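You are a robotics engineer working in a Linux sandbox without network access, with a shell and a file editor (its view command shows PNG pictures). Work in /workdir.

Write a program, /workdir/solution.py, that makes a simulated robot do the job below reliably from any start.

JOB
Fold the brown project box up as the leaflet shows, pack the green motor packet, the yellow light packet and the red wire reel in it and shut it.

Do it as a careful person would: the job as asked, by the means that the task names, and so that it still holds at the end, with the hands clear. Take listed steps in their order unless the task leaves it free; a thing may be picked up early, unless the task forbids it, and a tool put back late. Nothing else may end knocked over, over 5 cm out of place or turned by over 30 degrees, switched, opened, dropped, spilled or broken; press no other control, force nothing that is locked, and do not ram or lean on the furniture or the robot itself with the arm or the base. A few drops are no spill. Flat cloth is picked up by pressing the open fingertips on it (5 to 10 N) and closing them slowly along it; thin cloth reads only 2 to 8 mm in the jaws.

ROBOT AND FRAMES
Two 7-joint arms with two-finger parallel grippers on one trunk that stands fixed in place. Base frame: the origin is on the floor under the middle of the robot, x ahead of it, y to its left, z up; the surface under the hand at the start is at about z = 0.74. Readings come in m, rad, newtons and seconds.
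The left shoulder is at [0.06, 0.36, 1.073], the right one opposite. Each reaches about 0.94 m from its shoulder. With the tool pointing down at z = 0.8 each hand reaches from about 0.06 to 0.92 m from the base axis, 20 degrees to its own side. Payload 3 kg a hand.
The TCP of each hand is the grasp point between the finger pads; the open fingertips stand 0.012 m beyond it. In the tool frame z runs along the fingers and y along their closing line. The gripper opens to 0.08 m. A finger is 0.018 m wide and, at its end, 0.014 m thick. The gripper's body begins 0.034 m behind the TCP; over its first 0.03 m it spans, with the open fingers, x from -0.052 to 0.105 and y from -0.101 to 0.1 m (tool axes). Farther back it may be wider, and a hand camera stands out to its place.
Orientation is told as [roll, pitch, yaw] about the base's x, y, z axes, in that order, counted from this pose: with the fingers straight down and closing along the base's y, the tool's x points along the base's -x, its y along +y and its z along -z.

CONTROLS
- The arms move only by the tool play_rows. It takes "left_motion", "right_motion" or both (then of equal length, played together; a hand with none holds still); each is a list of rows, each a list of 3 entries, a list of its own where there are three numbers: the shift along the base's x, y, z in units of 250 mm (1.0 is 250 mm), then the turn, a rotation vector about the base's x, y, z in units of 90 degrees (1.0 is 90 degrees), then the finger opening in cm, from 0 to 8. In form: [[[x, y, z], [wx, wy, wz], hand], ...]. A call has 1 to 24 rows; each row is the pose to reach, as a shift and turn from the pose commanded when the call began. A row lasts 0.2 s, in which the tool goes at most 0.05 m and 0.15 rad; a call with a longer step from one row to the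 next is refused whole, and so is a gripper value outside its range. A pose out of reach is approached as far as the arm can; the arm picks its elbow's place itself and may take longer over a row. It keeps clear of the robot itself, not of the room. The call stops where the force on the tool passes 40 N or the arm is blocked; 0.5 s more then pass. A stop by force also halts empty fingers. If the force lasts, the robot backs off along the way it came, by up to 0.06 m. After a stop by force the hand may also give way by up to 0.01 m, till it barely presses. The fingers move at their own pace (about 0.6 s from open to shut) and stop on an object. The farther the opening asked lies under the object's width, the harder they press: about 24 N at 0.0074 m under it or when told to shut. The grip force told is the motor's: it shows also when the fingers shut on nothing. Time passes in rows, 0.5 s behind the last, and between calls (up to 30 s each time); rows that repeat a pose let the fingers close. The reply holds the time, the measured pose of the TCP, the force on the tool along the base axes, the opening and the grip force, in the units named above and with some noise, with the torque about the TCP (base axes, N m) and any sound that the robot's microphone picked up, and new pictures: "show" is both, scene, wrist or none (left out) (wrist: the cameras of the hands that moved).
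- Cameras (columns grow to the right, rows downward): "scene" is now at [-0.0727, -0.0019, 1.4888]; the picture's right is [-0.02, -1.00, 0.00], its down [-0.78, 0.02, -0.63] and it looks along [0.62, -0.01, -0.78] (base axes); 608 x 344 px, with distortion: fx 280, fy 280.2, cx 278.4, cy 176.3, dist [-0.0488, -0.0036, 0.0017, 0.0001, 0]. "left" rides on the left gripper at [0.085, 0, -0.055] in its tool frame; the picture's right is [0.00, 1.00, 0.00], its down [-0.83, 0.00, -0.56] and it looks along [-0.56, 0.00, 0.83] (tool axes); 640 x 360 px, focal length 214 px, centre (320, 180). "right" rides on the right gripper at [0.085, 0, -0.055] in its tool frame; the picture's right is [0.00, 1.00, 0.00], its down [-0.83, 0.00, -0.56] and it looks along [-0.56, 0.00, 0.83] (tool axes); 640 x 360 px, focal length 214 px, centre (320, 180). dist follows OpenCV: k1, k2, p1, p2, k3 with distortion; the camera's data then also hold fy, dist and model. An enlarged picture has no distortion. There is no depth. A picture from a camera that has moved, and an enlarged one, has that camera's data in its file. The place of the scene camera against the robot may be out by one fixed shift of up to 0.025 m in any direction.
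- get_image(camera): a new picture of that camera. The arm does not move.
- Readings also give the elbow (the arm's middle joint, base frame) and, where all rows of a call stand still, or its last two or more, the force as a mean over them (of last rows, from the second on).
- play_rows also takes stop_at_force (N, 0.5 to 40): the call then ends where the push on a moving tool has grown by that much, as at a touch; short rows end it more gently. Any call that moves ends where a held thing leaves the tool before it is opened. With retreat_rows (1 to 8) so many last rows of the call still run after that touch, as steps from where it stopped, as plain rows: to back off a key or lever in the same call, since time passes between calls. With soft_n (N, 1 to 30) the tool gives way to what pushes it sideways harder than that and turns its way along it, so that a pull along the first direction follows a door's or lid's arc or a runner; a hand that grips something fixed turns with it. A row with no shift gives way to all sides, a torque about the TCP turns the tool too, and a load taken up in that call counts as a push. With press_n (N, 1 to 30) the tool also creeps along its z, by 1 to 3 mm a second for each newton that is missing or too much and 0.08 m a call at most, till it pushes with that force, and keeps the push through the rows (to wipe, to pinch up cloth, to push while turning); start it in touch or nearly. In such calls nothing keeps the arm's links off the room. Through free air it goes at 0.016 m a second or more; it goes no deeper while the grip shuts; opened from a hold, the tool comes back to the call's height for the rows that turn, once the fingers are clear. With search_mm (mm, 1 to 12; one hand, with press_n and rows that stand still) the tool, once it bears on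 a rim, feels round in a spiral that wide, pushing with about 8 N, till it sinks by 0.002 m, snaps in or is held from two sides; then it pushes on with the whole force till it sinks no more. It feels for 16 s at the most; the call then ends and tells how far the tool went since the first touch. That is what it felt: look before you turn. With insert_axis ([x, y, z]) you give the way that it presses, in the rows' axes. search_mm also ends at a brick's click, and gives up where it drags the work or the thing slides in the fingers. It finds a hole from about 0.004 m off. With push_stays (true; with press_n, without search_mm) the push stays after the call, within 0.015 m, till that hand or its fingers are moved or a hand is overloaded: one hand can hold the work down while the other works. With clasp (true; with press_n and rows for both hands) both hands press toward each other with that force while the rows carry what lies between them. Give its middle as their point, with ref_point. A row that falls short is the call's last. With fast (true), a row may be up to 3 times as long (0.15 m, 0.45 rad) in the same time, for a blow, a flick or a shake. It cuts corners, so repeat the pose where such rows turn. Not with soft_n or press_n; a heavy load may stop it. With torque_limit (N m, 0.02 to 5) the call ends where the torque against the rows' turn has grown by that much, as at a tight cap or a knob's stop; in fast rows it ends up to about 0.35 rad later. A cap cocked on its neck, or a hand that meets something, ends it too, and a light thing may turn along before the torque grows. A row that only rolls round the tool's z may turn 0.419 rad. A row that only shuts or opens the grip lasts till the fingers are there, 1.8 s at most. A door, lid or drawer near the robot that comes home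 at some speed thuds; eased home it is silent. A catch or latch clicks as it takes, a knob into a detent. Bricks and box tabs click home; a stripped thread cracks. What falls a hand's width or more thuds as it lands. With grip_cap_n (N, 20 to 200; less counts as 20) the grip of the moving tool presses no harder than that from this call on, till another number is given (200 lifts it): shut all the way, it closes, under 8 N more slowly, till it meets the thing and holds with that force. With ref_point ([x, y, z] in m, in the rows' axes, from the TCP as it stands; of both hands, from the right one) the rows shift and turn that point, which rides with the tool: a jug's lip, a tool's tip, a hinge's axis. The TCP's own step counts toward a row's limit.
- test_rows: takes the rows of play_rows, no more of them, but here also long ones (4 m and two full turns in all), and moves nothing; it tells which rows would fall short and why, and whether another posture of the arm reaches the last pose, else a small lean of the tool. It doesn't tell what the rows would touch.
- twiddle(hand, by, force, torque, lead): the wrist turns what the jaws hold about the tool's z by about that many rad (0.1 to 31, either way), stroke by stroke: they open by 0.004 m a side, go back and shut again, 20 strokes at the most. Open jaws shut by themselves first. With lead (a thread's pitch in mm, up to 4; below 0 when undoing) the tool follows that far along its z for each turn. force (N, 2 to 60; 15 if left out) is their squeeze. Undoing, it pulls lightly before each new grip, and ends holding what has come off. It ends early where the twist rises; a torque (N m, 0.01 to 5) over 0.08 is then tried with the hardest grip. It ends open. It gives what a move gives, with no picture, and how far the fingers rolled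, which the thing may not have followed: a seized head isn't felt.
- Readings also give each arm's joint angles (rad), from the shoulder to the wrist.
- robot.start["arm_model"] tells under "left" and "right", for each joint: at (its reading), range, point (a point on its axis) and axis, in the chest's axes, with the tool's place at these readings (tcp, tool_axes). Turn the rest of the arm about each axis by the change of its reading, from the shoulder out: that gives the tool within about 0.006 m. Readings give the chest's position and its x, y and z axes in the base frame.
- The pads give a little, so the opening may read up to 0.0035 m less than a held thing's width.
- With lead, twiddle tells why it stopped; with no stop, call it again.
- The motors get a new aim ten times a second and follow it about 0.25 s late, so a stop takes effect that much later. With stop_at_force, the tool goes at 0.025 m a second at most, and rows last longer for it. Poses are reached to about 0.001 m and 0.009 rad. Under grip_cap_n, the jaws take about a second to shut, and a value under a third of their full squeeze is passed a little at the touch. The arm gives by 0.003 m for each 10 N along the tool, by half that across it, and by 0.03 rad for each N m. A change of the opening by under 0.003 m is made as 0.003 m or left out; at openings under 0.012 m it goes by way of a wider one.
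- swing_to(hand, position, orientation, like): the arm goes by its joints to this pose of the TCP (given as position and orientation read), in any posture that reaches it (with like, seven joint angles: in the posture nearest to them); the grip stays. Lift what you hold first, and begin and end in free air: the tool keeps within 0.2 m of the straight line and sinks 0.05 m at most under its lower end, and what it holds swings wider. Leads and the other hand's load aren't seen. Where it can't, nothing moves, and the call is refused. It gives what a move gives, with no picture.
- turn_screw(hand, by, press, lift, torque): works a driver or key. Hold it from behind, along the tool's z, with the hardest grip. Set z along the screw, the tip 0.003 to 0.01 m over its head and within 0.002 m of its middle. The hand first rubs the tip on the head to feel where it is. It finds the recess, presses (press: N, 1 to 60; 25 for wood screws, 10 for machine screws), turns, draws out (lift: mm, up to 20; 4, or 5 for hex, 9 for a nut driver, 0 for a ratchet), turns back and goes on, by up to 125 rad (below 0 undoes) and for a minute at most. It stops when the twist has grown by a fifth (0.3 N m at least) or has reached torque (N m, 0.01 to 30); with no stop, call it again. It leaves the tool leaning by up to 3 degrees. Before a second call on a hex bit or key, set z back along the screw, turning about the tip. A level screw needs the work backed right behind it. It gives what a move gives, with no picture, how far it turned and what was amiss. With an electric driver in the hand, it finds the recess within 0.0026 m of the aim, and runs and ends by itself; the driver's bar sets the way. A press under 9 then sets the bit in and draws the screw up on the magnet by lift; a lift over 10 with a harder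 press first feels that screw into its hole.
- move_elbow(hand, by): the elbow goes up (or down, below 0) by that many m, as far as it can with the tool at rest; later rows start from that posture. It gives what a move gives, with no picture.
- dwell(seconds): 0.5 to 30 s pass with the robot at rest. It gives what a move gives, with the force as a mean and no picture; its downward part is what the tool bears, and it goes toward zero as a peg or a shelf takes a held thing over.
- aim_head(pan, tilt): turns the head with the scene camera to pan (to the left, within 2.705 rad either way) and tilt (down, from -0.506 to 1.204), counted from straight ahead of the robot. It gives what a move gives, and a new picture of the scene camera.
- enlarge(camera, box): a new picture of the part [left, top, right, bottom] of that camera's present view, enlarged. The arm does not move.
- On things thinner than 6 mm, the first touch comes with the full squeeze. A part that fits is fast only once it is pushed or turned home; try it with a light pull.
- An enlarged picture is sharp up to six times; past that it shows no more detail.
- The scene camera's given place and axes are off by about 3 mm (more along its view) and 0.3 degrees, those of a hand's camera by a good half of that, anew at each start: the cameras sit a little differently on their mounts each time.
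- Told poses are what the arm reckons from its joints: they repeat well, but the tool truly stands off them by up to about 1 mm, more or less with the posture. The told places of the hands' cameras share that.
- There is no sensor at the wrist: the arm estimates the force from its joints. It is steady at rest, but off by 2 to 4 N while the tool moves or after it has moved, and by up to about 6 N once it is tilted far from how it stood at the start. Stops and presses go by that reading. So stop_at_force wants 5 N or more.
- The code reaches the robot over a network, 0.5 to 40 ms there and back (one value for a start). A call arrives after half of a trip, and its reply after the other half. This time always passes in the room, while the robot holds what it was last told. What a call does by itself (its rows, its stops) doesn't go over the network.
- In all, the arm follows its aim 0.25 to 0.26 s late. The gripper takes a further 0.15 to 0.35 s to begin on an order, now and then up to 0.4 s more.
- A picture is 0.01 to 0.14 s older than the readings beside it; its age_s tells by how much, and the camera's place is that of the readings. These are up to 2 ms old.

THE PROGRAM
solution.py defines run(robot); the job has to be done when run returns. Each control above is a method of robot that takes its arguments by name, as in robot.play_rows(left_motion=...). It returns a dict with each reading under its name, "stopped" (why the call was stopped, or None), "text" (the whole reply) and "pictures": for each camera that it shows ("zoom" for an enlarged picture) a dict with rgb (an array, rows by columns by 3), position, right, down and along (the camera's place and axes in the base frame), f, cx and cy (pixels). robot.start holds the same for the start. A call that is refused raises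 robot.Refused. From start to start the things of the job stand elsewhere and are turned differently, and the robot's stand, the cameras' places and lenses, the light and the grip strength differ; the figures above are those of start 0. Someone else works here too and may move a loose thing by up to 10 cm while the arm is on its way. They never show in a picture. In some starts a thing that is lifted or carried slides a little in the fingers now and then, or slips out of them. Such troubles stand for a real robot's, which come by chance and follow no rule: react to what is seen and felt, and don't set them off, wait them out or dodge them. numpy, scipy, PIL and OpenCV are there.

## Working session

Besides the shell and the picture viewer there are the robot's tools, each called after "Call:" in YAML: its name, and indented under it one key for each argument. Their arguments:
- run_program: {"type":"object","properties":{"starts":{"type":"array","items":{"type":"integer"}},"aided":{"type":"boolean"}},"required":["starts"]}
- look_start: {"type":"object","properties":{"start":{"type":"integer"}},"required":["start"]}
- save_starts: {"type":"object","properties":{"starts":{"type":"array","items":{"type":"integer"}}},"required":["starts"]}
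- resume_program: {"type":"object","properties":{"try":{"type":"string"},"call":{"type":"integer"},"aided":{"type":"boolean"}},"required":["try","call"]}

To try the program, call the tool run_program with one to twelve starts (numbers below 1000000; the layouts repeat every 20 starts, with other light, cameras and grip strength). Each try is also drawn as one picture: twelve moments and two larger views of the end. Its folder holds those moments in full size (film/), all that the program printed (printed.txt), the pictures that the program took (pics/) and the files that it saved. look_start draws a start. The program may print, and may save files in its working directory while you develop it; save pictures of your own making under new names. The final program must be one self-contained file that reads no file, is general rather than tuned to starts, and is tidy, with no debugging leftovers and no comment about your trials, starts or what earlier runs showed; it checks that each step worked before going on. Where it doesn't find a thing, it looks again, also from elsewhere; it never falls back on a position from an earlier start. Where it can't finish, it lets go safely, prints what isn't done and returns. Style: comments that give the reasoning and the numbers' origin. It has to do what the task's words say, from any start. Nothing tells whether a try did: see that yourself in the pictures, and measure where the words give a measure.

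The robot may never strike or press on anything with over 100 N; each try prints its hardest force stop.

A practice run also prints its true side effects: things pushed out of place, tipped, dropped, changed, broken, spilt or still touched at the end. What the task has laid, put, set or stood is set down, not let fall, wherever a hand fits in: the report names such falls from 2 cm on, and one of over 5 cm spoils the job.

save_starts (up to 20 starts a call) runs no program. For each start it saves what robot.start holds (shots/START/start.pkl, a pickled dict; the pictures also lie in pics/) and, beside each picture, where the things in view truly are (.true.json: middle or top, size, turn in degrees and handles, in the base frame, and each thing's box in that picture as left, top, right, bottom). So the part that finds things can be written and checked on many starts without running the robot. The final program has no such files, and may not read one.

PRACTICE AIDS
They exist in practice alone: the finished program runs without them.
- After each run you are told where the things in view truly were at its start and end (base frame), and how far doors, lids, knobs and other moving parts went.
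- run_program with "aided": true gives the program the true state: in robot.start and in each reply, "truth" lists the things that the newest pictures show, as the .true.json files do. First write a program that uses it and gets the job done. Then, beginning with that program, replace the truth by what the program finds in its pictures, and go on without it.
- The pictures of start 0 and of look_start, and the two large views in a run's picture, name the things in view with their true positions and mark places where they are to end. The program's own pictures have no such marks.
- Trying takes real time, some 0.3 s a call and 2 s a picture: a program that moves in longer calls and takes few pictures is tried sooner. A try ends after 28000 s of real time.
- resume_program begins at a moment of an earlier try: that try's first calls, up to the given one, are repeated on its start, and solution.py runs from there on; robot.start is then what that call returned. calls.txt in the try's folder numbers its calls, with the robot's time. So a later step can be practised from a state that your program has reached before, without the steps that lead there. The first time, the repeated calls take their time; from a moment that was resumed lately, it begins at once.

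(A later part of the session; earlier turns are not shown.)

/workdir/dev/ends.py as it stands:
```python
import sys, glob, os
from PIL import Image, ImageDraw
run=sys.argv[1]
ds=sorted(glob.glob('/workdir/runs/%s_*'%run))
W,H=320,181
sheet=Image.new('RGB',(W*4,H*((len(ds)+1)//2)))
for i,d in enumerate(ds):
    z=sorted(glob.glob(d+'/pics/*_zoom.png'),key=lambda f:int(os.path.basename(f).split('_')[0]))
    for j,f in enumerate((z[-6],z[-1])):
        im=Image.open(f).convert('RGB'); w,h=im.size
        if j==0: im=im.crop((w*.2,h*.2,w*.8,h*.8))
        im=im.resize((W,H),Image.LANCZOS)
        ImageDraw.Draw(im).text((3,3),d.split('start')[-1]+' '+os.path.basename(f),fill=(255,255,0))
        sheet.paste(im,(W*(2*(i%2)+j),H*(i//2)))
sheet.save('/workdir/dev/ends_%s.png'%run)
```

Call:
run_program:
  starts: [4101,4103,4104,4106,4108,4109,4112,4115,4117]
  aided: false

```text
start 4101: the program ran to its end; ended at 815 s after 437 calls; force stops 0; side effects: none; picture: runs/116_start4101/film.png
truly, at the start (base frame, m): brown project box middle [0.623, 0.042, 0.741], turned 93.0 degrees; green motor packet middle [0.709, 0.279, 0.75], turned -125.0 degrees; brown project box inside top [0.621, 0.042, 0.743], turned 93.0 degrees; yellow light packet middle [0.505, 0.265, 0.749], turned 68.0 degrees; red wire reel middle [0.423, -0.247, 0.75], turned 168.0 degrees; brown project box right back ear middle [0.539, 0.148, 0.741], turned to 0.0 degrees (shut 90.0, open 0.0); brown project box right side middle [0.616, 0.153, 0.741], turned to 0.0 degrees (shut 90.0, open 0.0); brown project box right lid wing middle [0.464, 0.133, 0.741], turned to 0.0 degrees (shut 90.0, open 0.0); brown project box right front ear middle [0.697, 0.158, 0.741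], turned to -0.0 degrees (shut 90.0, open 0.0); brown project box back wall middle [0.545, 0.038, 0.741], turned to -0.0 degrees (shut 90.0, open 0.0); brown project box lid middle [0.472, 0.033, 0.741], turned to -0.0 degrees (shut 90.0, open 0.0); deck spacer middle [0.586, 0.52, 0.766], turned 90.0 degrees; brown project box front wall middle [0.701, 0.047, 0.741], turned to -0.0 degrees (shut 90.0, open 0.0); brass thumb nut middle [0.526, 0.52, 0.754], turned 90.0 degrees; brown project box left side middle [0.63, -0.068, 0.741], turned to 0.0 degrees (shut 90.0, open 0.0); brown project box left back ear middle [0.552, -0.072, 0.741], turned to 0.0 degrees (shut 90.0, open 0.0)
truly, at the end (base frame, m): brown project box middle [0.526, -0.057, 0.741], turned 1.0 degrees; brown project box inside top [0.526, -0.055, 0.743], turned 1.0 degrees; yellow light packet middle [0.489, -0.071, 0.752], turned 91.0 degrees; red wire reel middle [0.526, -0.025, 0.753], turned 124.0 degrees; rover battery middle [0.466, 0.527, 0.755], turned -90.0 degrees; brass thumb nut middle [0.526, 0.52, 0.754], turned 90.0 degrees; deck spacer middle [0.586, 0.52, 0.766], turned 90.0 degrees; brass thumb nut middle [0.526, 0.57, 0.754], turned 90.0 degrees; rover battery middle [0.466, 0.595, 0.755], turned -90.0 degrees; rover parts board middle [0.521, 0.595, 0.752], turned -90.0 degrees; brown project box wall top middle [0.527, -0.11, 0.785], turned to 88.2 degrees (shut 90.0, open 0.0); brown project box front wall middle [0.527, -0.114, 0.763], turned to 89.3 degrees (shut 90.0, open 0.0); brown project box inner wall middle [0.526, -0.107, 0.764], turned to 91.7 degrees (shut 90.0, open 0.0); brown project box lid flap middle [0.526, -0.102, 0.767], turned to 85.7 degrees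 (shut 90.0, open 0.0); rover deck middle [0.706, 0.606, 0.763], turned 0.0 degrees; deck rest middle [0.706, 0.605, 0.748], turned -90.0 degrees
truly, parts that move: brown project box right back ear turns from 90 (shut) to 0 (open) degrees: 0 at the start, -30 to 166.7 on the way, 89.4 at the end; brown project box right side turns from 90 (shut) to 0 (open) degrees: 0 at the start, 0 to 148.8 on the way, 91.5 at the end; brown project box right lid wing turns from 90 (shut) to 0 (open) degrees: 0 at the start, -0.2 to 165 on the way, 97 at the end; brown project box right front ear turns from 90 (shut) to 0 (open) degrees: -0 at the start, -29.3 to 154.6 on the way, 89.6 at the end; brown project box back wall turns from 90 (shut) to 0 (open) degrees: -0 at the start, -0.4 to 90.6 on the way, 86.6 at the end; brown project box lid turns from 90 (shut) to 0 (open) degrees: -0 at the start, -0.1 to 92.9 on the way, 92.9 at the end; brown project box front wall turns from 90 (shut) to 0 (open) degrees: -0 at the start, -0 to 90.7 on the way, 89.3 at the end; brown project box left side turns from 90 (shut) to 0 (open) degrees: 0 at the start, -0.2 to 148.4 on the way, 91 at the end
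Not yet able to raise the front wall.

start 4103: the program ran to its end; ended at 775 s after 415 calls; force stops 0; side effects: none; picture: runs/116_start4103/film.png
truly, at the start (base frame, m): brown project box middle [0.536, -0.039, 0.741], turned -95.0 degrees; green motor packet middle [0.608, 0.209, 0.75], turned -26.0 degrees; brown project box inside top [0.538, -0.039, 0.743], turned -95.0 degrees; yellow light packet middle [0.445, 0.165, 0.749], turned -19.0 degrees; red wire reel middle [0.444, -0.286, 0.75], turned 12.0 degrees; brown project box left front ear middle [0.465, 0.078, 0.741], turned to -0.0 degrees (shut 90.0, open 0.0); brown project box left side middle [0.545, 0.071, 0.741], turned to 0.0 degrees (shut 90.0, open 0.0); brown project box left back ear middle [0.623, 0.065, 0.741], turned to 0.0 degrees (shut 90.0, open 0.0); brown project box right front ear middle [0.447, -0.142, 0.741], turned to -0.0 degrees (shut 90.0, open 0.0); brown project box right side middle [0.527, -0.149, 0.741], turned to 0.0 degrees (shut 90.0, open 0.0); brown project box front wall middle [0.458, -0.032, 0.741], turned to -0.0 degrees (shut 90.0, open 0.0); brown project box wall top middle [0.433, -0.03, 0.741], turned to -0.0 degrees (shut 90.0, open 0.0); deck spacer middle [0.536, 0.42, 0.766], turned 90.0 degrees; brown project box inner wall middle [0.409, -0.028, 0.741], turned to 0.0 degrees (shut 90.0, open 0.0); brown project box right back ear middle [0.604, -0.155, 0.741], turned to 0.0 degrees (shut 90.0, open 0.0); brass thumb nut middle [0.476, 0.42, 0.754], turned 90.0 degrees
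truly, at the end (base frame, m): brown project box middle [0.519, -0.061, 0.741], turned -1.0 degrees; brown project box inside top [0.519, -0.059, 0.743], turned -1.0 degrees; yellow light packet middle [0.482, -0.073, 0.752], turned -91.0 degrees; brass thumb nut middle [0.476, 0.42, 0.754], turned 90.0 degrees; rover battery middle [0.416, 0.427, 0.755], turned -90.0 degrees; deck spacer middle [0.536, 0.42, 0.766], turned 90.0 degrees; brass thumb nut middle [0.476, 0.47, 0.754], turned 90.0 degrees; deck spacer middle [0.536, 0.47, 0.766], turned 90.0 degrees; rover battery middle [0.416, 0.495, 0.755], turned -90.0 degrees; rover parts board middle [0.471, 0.495, 0.752], turned -90.0 degrees; rover deck middle [0.656, 0.506, 0.763], turned 0.0 degrees; brown project box wall top middle [0.518, -0.114, 0.785], turned to 85.8 degrees (shut 90.0, open 0.0); brown project box left front ear middle [0.457, -0.113, 0.762], turned to 89.6 degrees (shut 90.0, open 0.0); brown project box front wall middle [0.518, -0.118, 0.763], turned to 89.4 degrees (shut 90.0, open 0.0); brown project box inner wall middle [0.518, -0.111, 0.764], turned to 94.7 degrees (shut 90.0, open 0.0); brown project box lid flap middle [0.518, -0.106, 0.768], turned to 85.2 degrees (shut 90.0, open 0.0)
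truly, parts that move: brown project box left front ear turns from 90 (shut) to 0 (open) degrees: -0 at the start, -31.1 to 159.9 on the way, 89.6 at the end; brown project box left side turns from 90 (shut) to 0 (open) degrees: 0 at the start, 0 to 149.2 on the way, 91.5 at the end; brown project box left back ear turns from 90 (shut) to 0 (open) degrees: 0 at the start, -31.7 to 155 on the way, 89.4 at the end; brown project box right front ear turns from 90 (shut) to 0 (open) degrees: -0 at the start, -27.8 to 157.5 on the way, 89.6 at the end; brown project box right side turns from 90 (shut) to 0 (open) degrees: 0 at the start, 0 to 148.3 on the way, 90.4 at the end; brown project box front wall turns from 90 (shut) to 0 (open) degrees: -0 at the start, -0.1 to 90.6 on the way, 89.4 at the end; brown project box wall top turns from 90 (shut) to 0 (open) degrees: -0 at the start, -0.6 to 98.1 on the way, 85.8 at the end; brown project box inner wall turns from 90 (shut) to 0 (open) degrees: 0 at the start, -0.3 to 107.4 on the way, 94.7 at the end

start 4104: the program ran to its end; ended at 802 s after 424 calls; force stops 1, the hardest at 40 N; side effects: none; picture: runs/116_start4104/film.png
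truly, at the start (base frame, m): brown project box middle [0.632, 0.072, 0.741], turned -119.0 degrees; green motor packet middle [0.736, 0.317, 0.75], turned 122.0 degrees; brown project box inside top [0.633, 0.071, 0.743], turned -119.0 degrees; yellow light packet middle [0.544, 0.291, 0.749], turned -5.0 degrees; red wire reel middle [0.579, -0.118, 0.75], turned 26.0 degrees; brown project box right lid wing middle [0.719, -0.09, 0.741], turned to 0.0 degrees (shut 90.0, open 0.0); brown project box right back ear middle [0.647, -0.062, 0.741], turned to 0.0 degrees (shut 90.0, open 0.0); brown project box right side middle [0.579, -0.025, 0.741], turned to 0.0 degrees (shut 90.0, open 0.0); brown project box lid middle [0.764, -0.001, 0.741], turned to -0.0 degrees (shut 90.0, open 0.0); brown project box back wall middle [0.7, 0.034, 0.741], turned to -0.0 degrees (shut 90.0, open 0.0); brown project box lid flap middle [0.825, -0.034, 0.741], turned to 0.0 degrees (shut 90.0, open 0.0); brown project box left front ear middle [0.614, 0.207, 0.741], turned to -0.0 degrees (shut 90.0, open 0.0); brown project box right front ear middle [0.508, 0.013, 0.741], turned to -0.0 degrees (shut 90.0, open 0.0); brown project box inner wall middle [0.52, 0.133, 0.741], turned to 0.0 degrees (shut 90.0, open 0.0); brown project box left side middle [0.685, 0.169, 0.741], turned to 0.0 degrees (shut 90.0, open 0.0); brown project box wall top middle [0.541, 0.121, 0.741], turned to -0.0 degrees (shut 90.0, open 0.0)
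truly, at the end (base frame, m): brown project box middle [0.557, 0.025, 0.741], turned 1.0 degrees; yellow light packet middle [0.521, 0.011, 0.752], turned -88.0 degrees; rover battery middle [0.516, 0.627, 0.755], turned -90.0 degrees; rover battery middle [0.516, 0.695, 0.755], turned -90.0 degrees; brown project box left back ear middle [0.492, 0.077, 0.762], turned to 89.4 degrees (shut 90.0, open 0.0); rover parts board middle [0.571, 0.695, 0.752], turned -90.0 degrees; brown project box back wall middle [0.556, 0.083, 0.763], turned to 87.1 degrees (shut 90.0, open 0.0); brown project box right back ear middle [0.62, 0.08, 0.763], turned to 89.3 degrees (shut 90.0, open 0.0); brown project box left lid wing middle [0.474, 0.028, 0.769], turned to 95.2 degrees (shut 90.0, open 0.0); brown project box lid middle [0.557, 0.032, 0.784], turned to 93.1 degrees (shut 90.0, open 0.0); brown project box left front ear middle [0.497, -0.03, 0.762], turned to 89.6 degrees (shut 90.0, open 0.0); brown project box wall top middle [0.558, -0.028, 0.784], turned to 94.9 degrees (shut 90.0, open 0.0); brown project box left side middle [0.469, 0.023, 0.763], turned to 91.5 degrees (shut 90.0, open 0.0); brown project box front wall middle [0.558, -0.032, 0.763], turned to 89.3 degrees (shut 90.0, open 0.0); brown project box inner wall middle [0.558, -0.024, 0.763], turned to 84.1 degrees (shut 90.0, open 0.0)
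truly, parts that move: brown project box right lid wing turns from 90 (shut) to 0 (open) degrees: 0 at the start, -0.3 to 162.8 on the way, 96.2 at the end; brown project box right back ear turns from 90 (shut) to 0 (open) degrees: 0 at the start, -27.8 to 155.9 on the way, 89.3 at the end; brown project box right side turns from 90 (shut) to 0 (open) degrees: 0 at the start, -0.1 to 148.2 on the way, 89.8 at the end; brown project box lid turns from 90 (shut) to 0 (open) degrees: -0 at the start, -0 to 93.1 on the way, 93.1 at the end; brown project box back wall turns from 90 (shut) to 0 (open) degrees: -0 at the start, -0.2 to 90.6 on the way, 87.1 at the end; brown project box lid flap turns from 90 (shut) to 0 (open) degrees: 0 at the start, -0.2 to 96.6 on the way, 86.3 at the end; brown project box left front ear turns from 90 (shut) to 0 (open) degrees: -0 at the start, -31.9 to 155.6 on the way, 89.6 at the end; brown project box right front ear turns from 90 (shut) to 0 (open) degrees: -0 at the start, -27.8 to 155.6 on the way, 89.5 at the end
While trying to turn the blank: stopped in row 7 (right hand): the force on the tool passed its limit at 40 N (the readings are from after the stop); the commanded pose is now the measured one.

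start 4106: the program ran to its end; ended at 1086 s after 566 calls; force stops 0; side effects: none; picture: runs/116_start4106/film.png
truly, at the start (base frame, m): brown project box middle [0.409, -0.048, 0.741], turned -77.0 degrees; green motor packet middle [0.38, 0.144, 0.75], turned 142.0 degrees; brown project box inside top [0.41, -0.048, 0.743], turned -77.0 degrees; yellow light packet middle [0.569, 0.176, 0.749], turned 58.0 degrees; red wire reel middle [0.586, -0.206, 0.75], turned 71.0 degrees; brown project box right back ear middle [0.509, -0.138, 0.741], turned to 0.0 degrees (shut 90.0, open 0.0); brown project box right side middle [0.433, -0.156, 0.741], turned to 0.0 degrees (shut 90.0, open 0.0); brown project box right lid wing middle [0.581, -0.111, 0.741], turned to 0.0 degrees (shut 90.0, open 0.0); brown project box right front ear middle [0.355, -0.174, 0.741], turned to -0.0 degrees (shut 90.0, open 0.0); brown project box back wall middle [0.485, -0.031, 0.741], turned to -0.0 degrees (shut 90.0, open 0.0); brown project box left lid wing middle [0.536, 0.084, 0.741], turned to 0.0 degrees (shut 90.0, open 0.0); brown project box lid middle [0.556, -0.014, 0.741], turned to -0.0 degrees (shut 90.0, open 0.0); brown project box left back ear middle [0.46, 0.077, 0.741], turned to 0.0 degrees (shut 90.0, open 0.0); brown project box front wall middle [0.332, -0.066, 0.741], turned to -0.0 degrees (shut 90.0, open 0.0); brown project box lid flap middle [0.623, 0.001, 0.741], turned to 0.0 degrees (shut 90.0, open 0.0); box leaflet middle [0.839, -0.12, 0.873], turned -104.0 degrees
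truly, at the end (base frame, m): brown project box middle [0.486, -0.115, 0.741], turned 6.0 degrees; deck spacer middle [0.486, 0.52, 0.766], turned 90.0 degrees; brass thumb nut middle [0.426, 0.52, 0.754], turned 90.0 degrees; rover battery middle [0.366, 0.527, 0.755], turned -90.0 degrees; deck spacer middle [0.486, 0.57, 0.766], turned 90.0 degrees; brass thumb nut middle [0.426, 0.57, 0.754], turned 90.0 degrees; brown project box wall top middle [0.491, -0.168, 0.784], turned to 94.9 degrees (shut 90.0, open 0.0); rover parts board middle [0.421, 0.595, 0.752], turned -90.0 degrees; rover battery middle [0.366, 0.595, 0.755], turned -90.0 degrees; brown project box front wall middle [0.492, -0.171, 0.763], turned to 89.4 degrees (shut 90.0, open 0.0); brown project box inner wall middle [0.491, -0.164, 0.763], turned to 84.2 degrees (shut 90.0, open 0.0); brown project box lid flap middle [0.49, -0.16, 0.767], turned to 86.3 degrees (shut 90.0, open 0.0); rover deck middle [0.606, 0.606, 0.763], turned 0.0 degrees; brown project box lid middle [0.485, -0.108, 0.784], turned to 93.1 degrees (shut 90.0, open 0.0); brown project box left lid wing middle [0.403, -0.119, 0.769], turned to 98.3 degrees (shut 90.0, open 0.0); brown project box left side middle [0.398, -0.124, 0.763], turned to 91.3 degrees (shut 90.0, open 0.0)
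truly, parts that move: brown project box right back ear turns from 90 (shut) to 0 (open) degrees: 0 at the start, -29.8 to 156.1 on the way, 89.4 at the end; brown project box right side turns from 90 (shut) to 0 (open) degrees: 0 at the start, 0 to 148.8 on the way, 91.2 at the end; brown project box right lid wing turns from 90 (shut) to 0 (open) degrees: 0 at the start, -0.1 to 167.2 on the way, 99.5 at the end; brown project box right front ear turns from 90 (shut) to 0 (open) degrees: -0 at the start, -29.2 to 155.3 on the way, 89.6 at the end; brown project box back wall turns from 90 (shut) to 0 (open) degrees: -0 at the start, -0.6 to 90.6 on the way, 87.1 at the end; brown project box left lid wing turns from 90 (shut) to 0 (open) degrees: 0 at the start, 0 to 166 on the way, 98.3 at the end; brown project box lid turns from 90 (shut) to 0 (open) degrees: -0 at the start, -0.1 to 93.1 on the way, 93.1 at the end; brown project box left back ear turns from 90 (shut) to 0 (open) degrees: 0 at the start, -32.6 to 157.3 on the way, 89.4 at the end
While trying to shut the box: something holds the lid up.
While trying to shut the box: something holds the lid up.

start 4108: the program ran to its end; ended at 811 s after 430 calls; force stops 0; side effects: none; picture: runs/116_start4108/film.png
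truly, at the start (base frame, m): brown project box middle [0.605, -0.054, 0.741], turned 90.0 degrees; green motor packet middle [0.36, 0.096, 0.75], turned 10.0 degrees; brown project box inside top [0.603, -0.054, 0.743], turned 90.0 degrees; yellow light packet middle [0.485, 0.291, 0.749], turned -142.0 degrees; red wire reel middle [0.48, -0.232, 0.75], turned 27.0 degrees; brown project box left lid wing middle [0.451, -0.154, 0.741], turned to 0.0 degrees (shut 90.0, open 0.0); brown project box left back ear middle [0.527, -0.165, 0.741], turned to 0.0 degrees (shut 90.0, open 0.0); brown project box left side middle [0.605, -0.165, 0.741], turned to 0.0 degrees (shut 90.0, open 0.0); brown project box lid middle [0.454, -0.054, 0.741], turned to -0.0 degrees (shut 90.0, open 0.0); brown project box back wall middle [0.527, -0.054, 0.741], turned to -0.0 degrees (shut 90.0, open 0.0); brown project box lid flap middle [0.385, -0.054, 0.741], turned to 0.0 degrees (shut 90.0, open 0.0); brown project box right side middle [0.605, 0.056, 0.741], turned to 0.0 degrees (shut 90.0, open 0.0); brown project box right front ear middle [0.686, 0.056, 0.741], turned to -0.0 degrees (shut 90.0, open 0.0); brown project box left front ear middle [0.685, -0.165, 0.741], turned to -0.0 degrees (shut 90.0, open 0.0); brown project box right back ear middle [0.528, 0.056, 0.741], turned to 0.0 degrees (shut 90.0, open 0.0); deck spacer middle [0.486, 0.52, 0.766], turned 90.0 degrees
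truly, at the end (base frame, m): brown project box middle [0.531, -0.053, 0.741], turned 1.0 degrees; yellow light packet middle [0.495, -0.069, 0.752], turned 90.0 degrees; deck spacer middle [0.486, 0.52, 0.766], turned 90.0 degrees; brass thumb nut middle [0.426, 0.52, 0.754], turned 90.0 degrees; rover battery middle [0.366, 0.527, 0.755], turned -90.0 degrees; deck spacer middle [0.486, 0.57, 0.766], turned 90.0 degrees; brass thumb nut middle [0.426, 0.57, 0.754], turned 90.0 degrees; rover parts board middle [0.421, 0.595, 0.752], turned -90.0 degrees; rover battery middle [0.366, 0.595, 0.755], turned -90.0 degrees; rover deck middle [0.606, 0.606, 0.763], turned 0.0 degrees; deck rest middle [0.606, 0.605, 0.748], turned -90.0 degrees; brown project box wall top middle [0.532, -0.107, 0.785], turned to 86.3 degrees (shut 90.0, open 0.0); brown project box front wall middle [0.532, -0.11, 0.763], turned to 89.4 degrees (shut 90.0, open 0.0); brown project box inner wall middle [0.532, -0.104, 0.764], turned to 94.3 degrees (shut 90.0, open 0.0); brown project box lid flap middle [0.532, -0.099, 0.767], turned to 85.0 degrees (shut 90.0, open 0.0); brown project box left side middle [0.442, -0.054, 0.763], turned to 90.6 degrees (shut 90.0, open 0.0)
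truly, parts that move: brown project box left lid wing turns from 90 (shut) to 0 (open) degrees: 0 at the start, 0 to 160.7 on the way, 94.9 at the end; brown project box left back ear turns from 90 (shut) to 0 (open) degrees: 0 at the start, -33.6 to 155.3 on the way, 89.3 at the end; brown project box left side turns from 90 (shut) to 0 (open) degrees: 0 at the start, -0.3 to 149.7 on the way, 90.6 at the end; brown project box lid turns from 90 (shut) to 0 (open) degrees: -0 at the start, -0 to 92.9 on the way, 92.9 at the end; brown project box back wall turns from 90 (shut) to 0 (open) degrees: -0 at the start, -0.4 to 90.6 on the way, 86.4 at the end; brown project box lid flap turns from 90 (shut) to 0 (open) degrees: 0 at the start, -0.5 to 92.8 on the way, 85 at the end; brown project box right side turns from 90 (shut) to 0 (open) degrees: 0 at the start, 0 to 148.2 on the way, 91.5 at the end; brown project box right front ear turns from 90 (shut) to 0 (open) degrees: -0 at the start, -27.8 to 157.8 on the way, 89.6 at the end
Not yet able to raise the front wall.

start 4109: the program ran to its end; ended at 805 s after 426 calls; force stops 0; side effects: none; picture: runs/116_start4109/film.png
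truly, at the start (base frame, m): brown project box middle [0.623, -0.005, 0.741], turned 48.0 degrees; green motor packet middle [0.579, 0.338, 0.75], turned -173.0 degrees; brown project box inside top [0.621, -0.004, 0.743], turned 48.0 degrees; yellow light packet middle [0.697, 0.212, 0.749], turned -85.0 degrees; red wire reel middle [0.441, -0.156, 0.75], turned 62.0 degrees; brown project box left front ear middle [0.609, -0.141, 0.741], turned to -0.0 degrees (shut 90.0, open 0.0); brown project box left side middle [0.549, -0.088, 0.741], turned to 0.0 degrees (shut 90.0, open 0.0); brown project box front wall middle [0.681, -0.057, 0.741], turned to -0.0 degrees (shut 90.0, open 0.0); brown project box wall top middle [0.7, -0.074, 0.741], turned to -0.0 degrees (shut 90.0, open 0.0); brown project box inner wall middle [0.718, -0.09, 0.741], turned to 0.0 degrees (shut 90.0, open 0.0); brown project box left back ear middle [0.491, -0.036, 0.741], turned to 0.0 degrees (shut 90.0, open 0.0); brown project box back wall middle [0.564, 0.047, 0.741], turned to -0.0 degrees (shut 90.0, open 0.0); deck spacer middle [0.586, 0.52, 0.766], turned 90.0 degrees; brown project box left lid wing middle [0.441, 0.022, 0.741], turned to 0.0 degrees (shut 90.0, open 0.0); brass thumb nut middle [0.526, 0.52, 0.754], turned 90.0 degrees; brown project box right front ear middle [0.756, 0.024, 0.741], turned to -0.0 degrees (shut 90.0, open 0.0)
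truly, at the end (base frame, m): brown project box middle [0.524, -0.054, 0.741], turned 2.0 degrees; yellow light packet middle [0.487, -0.067, 0.752], turned -88.0 degrees; rover battery middle [0.466, 0.527, 0.755], turned -90.0 degrees; brass thumb nut middle [0.526, 0.52, 0.754], turned 90.0 degrees; deck spacer middle [0.586, 0.52, 0.766], turned 90.0 degrees; brass thumb nut middle [0.526, 0.57, 0.754], turned 90.0 degrees; rover battery middle [0.466, 0.595, 0.755], turned -90.0 degrees; rover parts board middle [0.521, 0.595, 0.752], turned -90.0 degrees; brown project box wall top middle [0.525, -0.108, 0.784], turned to 93.4 degrees (shut 90.0, open 0.0); brown project box front wall middle [0.525, -0.111, 0.763], turned to 89.3 degrees (shut 90.0, open 0.0); brown project box inner wall middle [0.525, -0.104, 0.763], turned to 85.6 degrees (shut 90.0, open 0.0); brown project box lid flap middle [0.525, -0.099, 0.767], turned to 86.3 degrees (shut 90.0, open 0.0); brown project box right front ear middle [0.586, -0.106, 0.762], turned to 89.6 degrees (shut 90.0, open 0.0); rover deck middle [0.706, 0.606, 0.763], turned 0.0 degrees; brown project box left side middle [0.435, -0.057, 0.763], turned to 90.0 degrees (shut 90.0, open 0.0); brown project box left lid wing middle [0.441, -0.052, 0.769], turned to 96.1 degrees (shut 90.0, open 0.0)
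truly, parts that move: brown project box left front ear turns from 90 (shut) to 0 (open) degrees: -0 at the start, -29.7 to 155.9 on the way, 89.5 at the end; brown project box left side turns from 90 (shut) to 0 (open) degrees: 0 at the start, -0.2 to 148.9 on the way, 90 at the end; brown project box front wall turns from 90 (shut) to 0 (open) degrees: -0 at the start, -0 to 90.6 on the way, 89.3 at the end; brown project box wall top turns from 90 (shut) to 0 (open) degrees: -0 at the start, -0.3 to 97.9 on the way, 93.4 at the end; brown project box inner wall turns from 90 (shut) to 0 (open) degrees: 0 at the start, 0 to 108.2 on the way, 85.6 at the end; brown project box left back ear turns from 90 (shut) to 0 (open) degrees: 0 at the start, -30.4 to 155 on the way, 89.3 at the end; brown project box back wall turns from 90 (shut) to 0 (open) degrees: -0 at the start, -0.3 to 90.6 on the way, 86.6 at the end; brown project box left lid wing turns from 90 (shut) to 0 (open) degrees: 0 at the start, -0.2 to 162.9 on the way, 96.1 at the end

start 4112: the program ran to its end; ended at 848 s after 453 calls; force stops 0; side effects: none; picture: runs/116_start4112/film.png
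truly, at the start (base frame, m): brown project box middle [0.451, 0.11, 0.741], turned -84.0 degrees; green motor packet middle [0.377, 0.332, 0.75], turned 10.0 degrees; brown project box inside top [0.453, 0.11, 0.743], turned -84.0 degrees; yellow light packet middle [0.587, 0.305, 0.749], turned -114.0 degrees; red wire reel middle [0.46, -0.102, 0.75], turned 112.0 degrees; brown project box right side middle [0.462, -0.001, 0.741], turned to 0.0 degrees (shut 90.0, open 0.0); brown project box right back ear middle [0.54, 0.008, 0.741], turned to 0.0 degrees (shut 90.0, open 0.0); brown project box right front ear middle [0.383, -0.009, 0.741], turned to -0.0 degrees (shut 90.0, open 0.0); brown project box right lid wing middle [0.614, 0.026, 0.741], turned to 0.0 degrees (shut 90.0, open 0.0); brown project box left back ear middle [0.517, 0.227, 0.741], turned to 0.0 degrees (shut 90.0, open 0.0); brown project box back wall middle [0.529, 0.117, 0.741], turned to -0.0 degrees (shut 90.0, open 0.0); brown project box left side middle [0.44, 0.22, 0.741], turned to 0.0 degrees (shut 90.0, open 0.0); brown project box left lid wing middle [0.594, 0.225, 0.741], turned to 0.0 degrees (shut 90.0, open 0.0); brown project box front wall middle [0.373, 0.102, 0.741], turned to -0.0 degrees (shut 90.0, open 0.0); brown project box wall top middle [0.349, 0.099, 0.741], turned to -0.0 degrees (shut 90.0, open 0.0); deck spacer middle [0.486, 0.62, 0.766], turned 90.0 degrees
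truly, at the end (base frame, m): brown project box middle [0.475, -0.116, 0.741], turned 1.0 degrees; yellow light packet middle [0.439, -0.129, 0.752], turned -89.0 degrees; brown project box wall top middle [0.477, -0.169, 0.784], turned to 90.8 degrees (shut 90.0, open 0.0); deck spacer middle [0.486, 0.62, 0.766], turned 90.0 degrees; brass thumb nut middle [0.426, 0.62, 0.754], turned 90.0 degrees; brown project box front wall middle [0.477, -0.172, 0.763], turned to 89.3 degrees (shut 90.0, open 0.0); brown project box inner wall middle [0.476, -0.165, 0.763], turned to 88.4 degrees (shut 90.0, open 0.0); brown project box lid flap middle [0.476, -0.161, 0.767], turned to 86.3 degrees (shut 90.0, open 0.0); rover battery middle [0.366, 0.627, 0.755], turned -90.0 degrees; deck spacer middle [0.486, 0.67, 0.766], turned 90.0 degrees; brass thumb nut middle [0.426, 0.67, 0.754], turned 90.0 degrees; brown project box lid middle [0.475, -0.109, 0.784], turned to 93.0 degrees (shut 90.0, open 0.0); brown project box left lid wing middle [0.393, -0.113, 0.769], turned to 96.3 degrees (shut 90.0, open 0.0); brown project box left side middle [0.387, -0.118, 0.763], turned to 90.9 degrees (shut 90.0, open 0.0); brown project box right lid wing middle [0.558, -0.109, 0.769], turned to 97.1 degrees (shut 90.0, open 0.0); brown project box right side middle [0.564, -0.114, 0.763], turned to 91.5 degrees (shut 90.0, open 0.0)
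truly, parts that move: brown project box right side turns from 90 (shut) to 0 (open) degrees: 0 at the start, 0 to 148.7 on the way, 91.5 at the end; brown project box right back ear turns from 90 (shut) to 0 (open) degrees: 0 at the start, -29.6 to 155.3 on the way, 89.4 at the end; brown project box right front ear turns from 90 (shut) to 0 (open) degrees: -0 at the start, -28.9 to 155.1 on the way, 89.6 at the end; brown project box right lid wing turns from 90 (shut) to 0 (open) degrees: 0 at the start, -0.5 to 164 on the way, 97.1 at the end; brown project box left back ear turns from 90 (shut) to 0 (open) degrees: 0 at the start, -28.4 to 155.5 on the way, 89.4 at the end; brown project box back wall turns from 90 (shut) to 0 (open) degrees: -0 at the start, -0.4 to 90.6 on the way, 86.6 at the end; brown project box left side turns from 90 (shut) to 0 (open) degrees: 0 at the start, -0.4 to 148.4 on the way, 90.9 at the end; brown project box left lid wing turns from 90 (shut) to 0 (open) degrees: 0 at the start, 0 to 163.1 on the way, 96.3 at the end

start 4115: the program ran to its end; ended at 850 s after 456 calls; force stops 0; side effects: none; picture: runs/116_start4115/film.png
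truly, at the start (base frame, m): brown project box middle [0.458, 0.009, 0.741], turned -110.0 degrees; green motor packet middle [0.381, 0.21, 0.75], turned -85.0 degrees; brown project box inside top [0.46, 0.008, 0.743], turned -110.0 degrees; yellow light packet middle [0.577, 0.191, 0.749], turned 176.0 degrees; red wire reel middle [0.366, -0.164, 0.75], turned -106.0 degrees; brown project box right back ear middle [0.493, -0.122, 0.741], turned to 0.0 degrees (shut 90.0, open 0.0); brown project box right lid wing middle [0.568, -0.138, 0.741], turned to 0.0 degrees (shut 90.0, open 0.0); brown project box back wall middle [0.531, -0.018, 0.741], turned to -0.0 degrees (shut 90.0, open 0.0); brown project box right side middle [0.42, -0.095, 0.741], turned to 0.0 degrees (shut 90.0, open 0.0); brown project box lid middle [0.6, -0.043, 0.741], turned to -0.0 degrees (shut 90.0, open 0.0); brown project box lid flap middle [0.664, -0.067, 0.741], turned to 0.0 degrees (shut 90.0, open 0.0); brown project box right front ear middle [0.345, -0.067, 0.741], turned to -0.0 degrees (shut 90.0, open 0.0); brown project box left lid wing middle [0.637, 0.05, 0.741], turned to 0.0 degrees (shut 90.0, open 0.0); brown project box front wall middle [0.384, 0.036, 0.741], turned to -0.0 degrees (shut 90.0, open 0.0); brown project box left back ear middle [0.569, 0.086, 0.741], turned to 0.0 degrees (shut 90.0, open 0.0); brown project box wall top middle [0.361, 0.044, 0.741], turned to -0.0 degrees (shut 90.0, open 0.0)
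truly, at the end (base frame, m): brown project box middle [0.487, -0.111, 0.741], turned 0.0 degrees; brown project box inside top [0.487, -0.109, 0.743], turned 0.0 degrees; yellow light packet middle [0.451, -0.124, 0.752], turned 90.0 degrees; red wire reel middle [0.489, -0.079, 0.753], turned -151.0 degrees; deck spacer middle [0.486, 0.52, 0.766], turned 90.0 degrees; brass thumb nut middle [0.426, 0.52, 0.754], turned 90.0 degrees; rover battery middle [0.366, 0.527, 0.755], turned -90.0 degrees; deck spacer middle [0.486, 0.57, 0.766], turned 90.0 degrees; brass thumb nut middle [0.426, 0.57, 0.754], turned 90.0 degrees; rover parts board middle [0.421, 0.595, 0.752], turned -90.0 degrees; brown project box wall top middle [0.487, -0.164, 0.784], turned to 94.2 degrees (shut 90.0, open 0.0); rover battery middle [0.366, 0.595, 0.755], turned -90.0 degrees; brown project box front wall middle [0.487, -0.168, 0.763], turned to 89.4 degrees (shut 90.0, open 0.0); brown project box inner wall middle [0.487, -0.161, 0.763], turned to 84.9 degrees (shut 90.0, open 0.0); brown project box lid flap middle [0.487, -0.156, 0.767], turned to 86.3 degrees (shut 90.0, open 0.0); brown project box right front ear middle [0.549, -0.164, 0.762], turned to 89.6 degrees (shut 90.0, open 0.0)
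truly, parts that move: brown project box right back ear turns from 90 (shut) to 0 (open) degrees: 0 at the start, -28.4 to 155.6 on the way, 89.4 at the end; brown project box right lid wing turns from 90 (shut) to 0 (open) degrees: 0 at the start, -0.1 to 160.4 on the way, 94.9 at the end; brown project box back wall turns from 90 (shut) to 0 (open) degrees: -0 at the start, -0.3 to 90.6 on the way, 86.5 at the end; brown project box right side turns from 90 (shut) to 0 (open) degrees: 0 at the start, 0 to 148.4 on the way, 91.5 at the end; brown project box lid turns from 90 (shut) to 0 (open) degrees: -0 at the start, -0.1 to 93.1 on the way, 93.1 at the end; brown project box lid flap turns from 90 (shut) to 0 (open) degrees: 0 at the start, 0 to 98.2 on the way, 86.3 at the end; brown project box right front ear turns from 90 (shut) to 0 (open) degrees: -0 at the start, -27.8 to 158.5 on the way, 89.6 at the end; brown project box left lid wing turns from 90 (shut) to 0 (open) degrees: 0 at the start, -0.1 to 161.8 on the way, 95.8 at the end

start 4117: the program ran to its end; ended at 809 s after 428 calls; force stops 0; side effects: none; picture: runs/116_start4117/film.png
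truly, at the start (base frame, m): brown project box middle [0.501, 0.041, 0.741], turned -57.0 degrees; green motor packet middle [0.377, 0.265, 0.75], turned -93.0 degrees; brown project box inside top [0.502, 0.042, 0.743], turned -57.0 degrees; yellow light packet middle [0.487, 0.276, 0.749], turned -150.0 degrees; red wire reel middle [0.534, -0.167, 0.75], turned 114.0 degrees; brown project box right front ear middle [0.493, -0.095, 0.741], turned to -0.0 degrees (shut 90.0, open 0.0); brown project box right side middle [0.561, -0.052, 0.741], turned to 0.0 degrees (shut 90.0, open 0.0); brown project box front wall middle [0.435, -0.002, 0.741], turned to -0.0 degrees (shut 90.0, open 0.0); brown project box wall top middle [0.414, -0.015, 0.741], turned to -0.0 degrees (shut 90.0, open 0.0); brown project box inner wall middle [0.394, -0.028, 0.741], turned to 0.0 degrees (shut 90.0, open 0.0); brown project box left back ear middle [0.506, 0.176, 0.741], turned to 0.0 degrees (shut 90.0, open 0.0); brown project box left lid wing middle [0.575, 0.209, 0.741], turned to 0.0 degrees (shut 90.0, open 0.0); brown project box left side middle [0.44, 0.134, 0.741], turned to 0.0 degrees (shut 90.0, open 0.0); brown project box right back ear middle [0.626, -0.009, 0.741], turned to 0.0 degrees (shut 90.0, open 0.0); brown project box back wall middle [0.566, 0.084, 0.741], turned to -0.0 degrees (shut 90.0, open 0.0); brown project box left front ear middle [0.373, 0.09, 0.741], turned to -0.0 degrees (shut 90.0, open 0.0)
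truly, at the end (base frame, m): brown project box middle [0.525, -0.055, 0.741], turned 1.0 degrees; brown project box inside top [0.525, -0.053, 0.743], turned 1.0 degrees; yellow light packet middle [0.487, -0.07, 0.752], turned 91.0 degrees; brass thumb nut middle [0.476, 0.57, 0.754], turned 90.0 degrees; deck spacer middle [0.536, 0.57, 0.766], turned 90.0 degrees; rover battery middle [0.416, 0.577, 0.755], turned -90.0 degrees; brass thumb nut middle [0.476, 0.62, 0.754], turned 90.0 degrees; deck spacer middle [0.536, 0.62, 0.766], turned 90.0 degrees; rover battery middle [0.416, 0.645, 0.755], turned -90.0 degrees; rover parts board middle [0.471, 0.645, 0.752], turned -90.0 degrees; brown project box wall top middle [0.526, -0.108, 0.784], turned to 94.8 degrees (shut 90.0, open 0.0); brown project box left front ear middle [0.464, -0.11, 0.763], turned to 89.5 degrees (shut 90.0, open 0.0); brown project box front wall middle [0.526, -0.112, 0.763], turned to 89.3 degrees (shut 90.0, open 0.0); brown project box inner wall middle [0.526, -0.104, 0.763], turned to 84.3 degrees (shut 90.0, open 0.0); brown project box lid flap middle [0.526, -0.1, 0.767], turned to 86.3 degrees (shut 90.0, open 0.0); rover deck middle [0.656, 0.656, 0.763], turned 0.0 degrees
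truly, parts that move: brown project box right front ear turns from 90 (shut) to 0 (open) degrees: -0 at the start, -27.9 to 155.2 on the way, 89.6 at the end; brown project box right side turns from 90 (shut) to 0 (open) degrees: 0 at the start, 0 to 148.4 on the way, 91.5 at the end; brown project box front wall turns from 90 (shut) to 0 (open) degrees: -0 at the start, -0 to 90.6 on the way, 89.3 at the end; brown project box wall top turns from 90 (shut) to 0 (open) degrees: -0 at the start, -0.4 to 98.1 on the way, 94.8 at the end; brown project box inner wall turns from 90 (shut) to 0 (open) degrees: 0 at the start, -0.2 to 108 on the way, 84.3 at the end; brown project box left back ear turns from 90 (shut) to 0 (open) degrees: 0 at the start, -27.8 to 156 on the way, 89.3 at the end; brown project box left lid wing turns from 90 (shut) to 0 (open) degrees: 0 at the start, -0.2 to 163.9 on the way, 96 at the end; brown project box left side turns from 90 (shut) to 0 (open) degrees: 0 at the start, -0.2 to 148.2 on the way, 89.8 at the end
```

```bash
cd /workdir && python3 dev/ends.py 116 && python3 - <<'E'
import glob,os
from PIL import Image, ImageDraw
z=sorted(glob.glob('/workdir/runs/116_start4106/pics/*_zoom.png'),key=lambda f:int(os.path.basename(f).split('_')[0]))[-24:]
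W,H=320,181
s=Image.new('RGB',(W*4,H*6))
for i,f in enumerate(z):
    im=Image.open(f).convert('RGB').resize((W,H),Image.LANCZOS); ImageDraw.Draw(im).text((3,3),os.path.basename(f),fill=(255,255,0)); s.paste(im,(W*(i%4),H*(i//4)))
s.save('/workdir/dev/last_4106.png')
E
cmp solution.py dev/solution_final_115.py && cmp solution.py runs/116_start4106/solution.py && cmp solution.py runs/115_start4000/solution.py && echo same; awk 'length>120' solution.py | wc -l
```

```text
same
0
```

View /workdir/dev/ends_116.png

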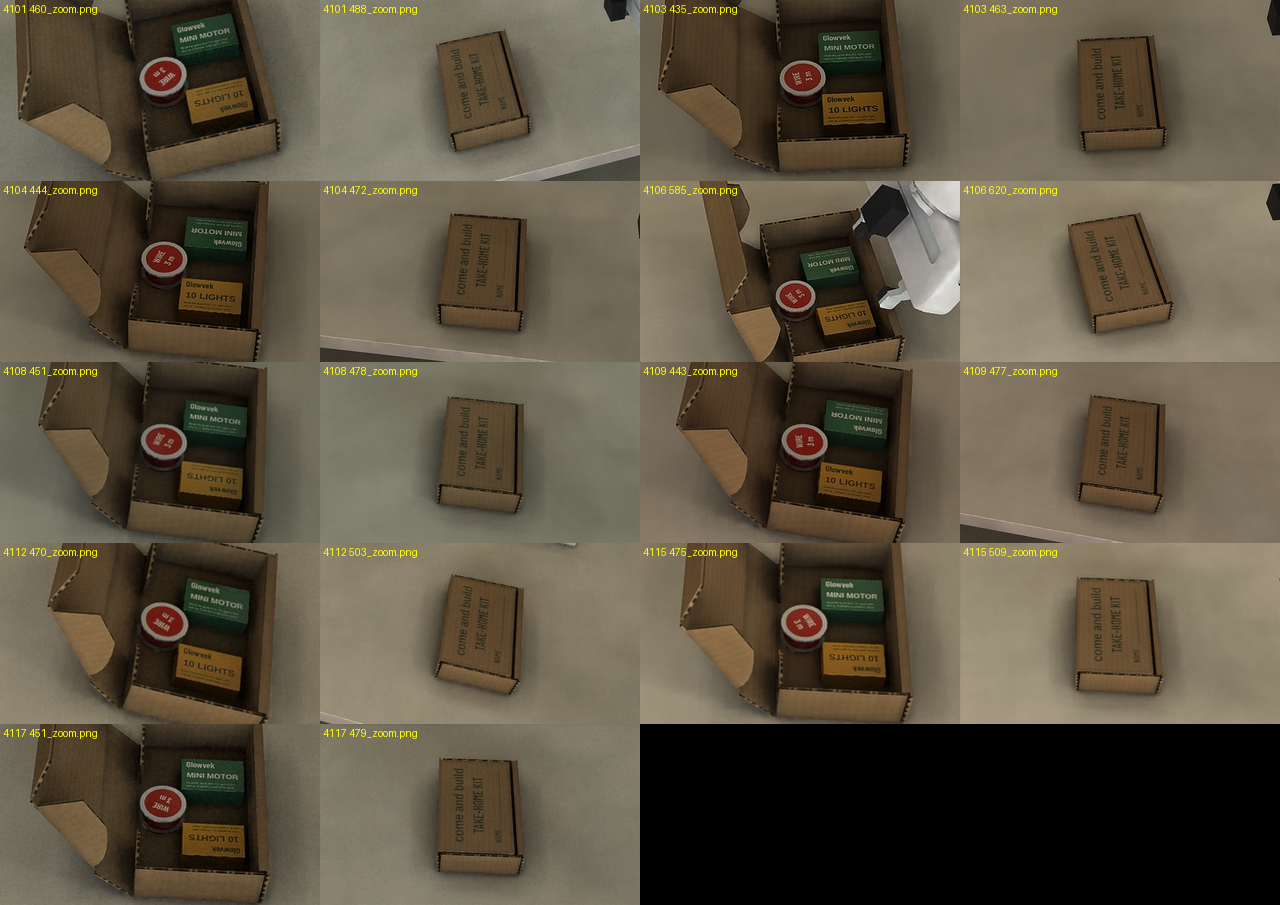

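View /workdir/dev/last_4106.png

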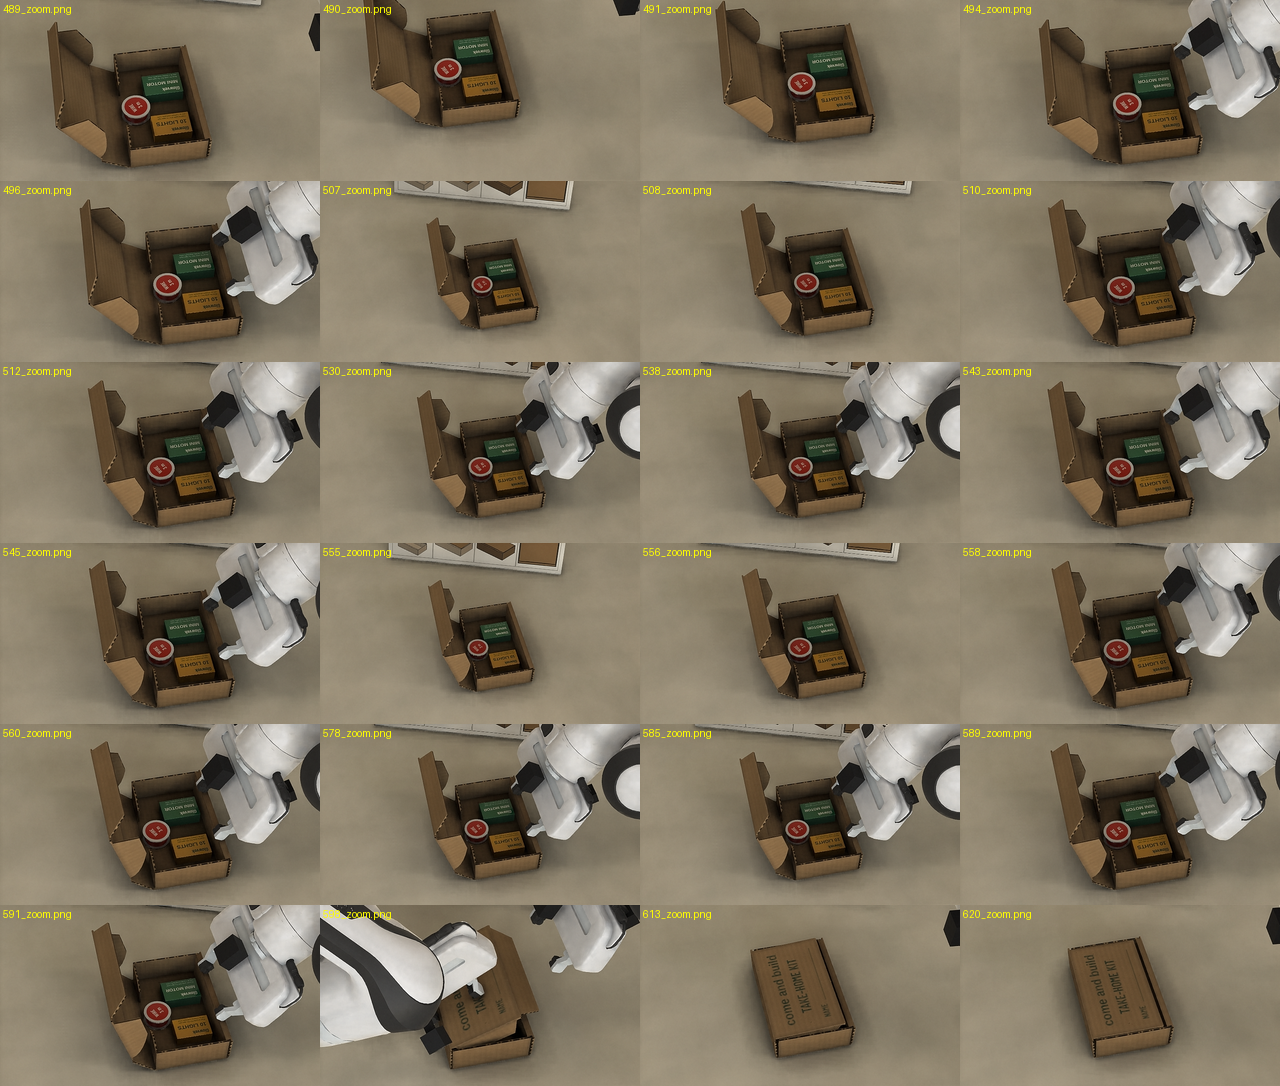

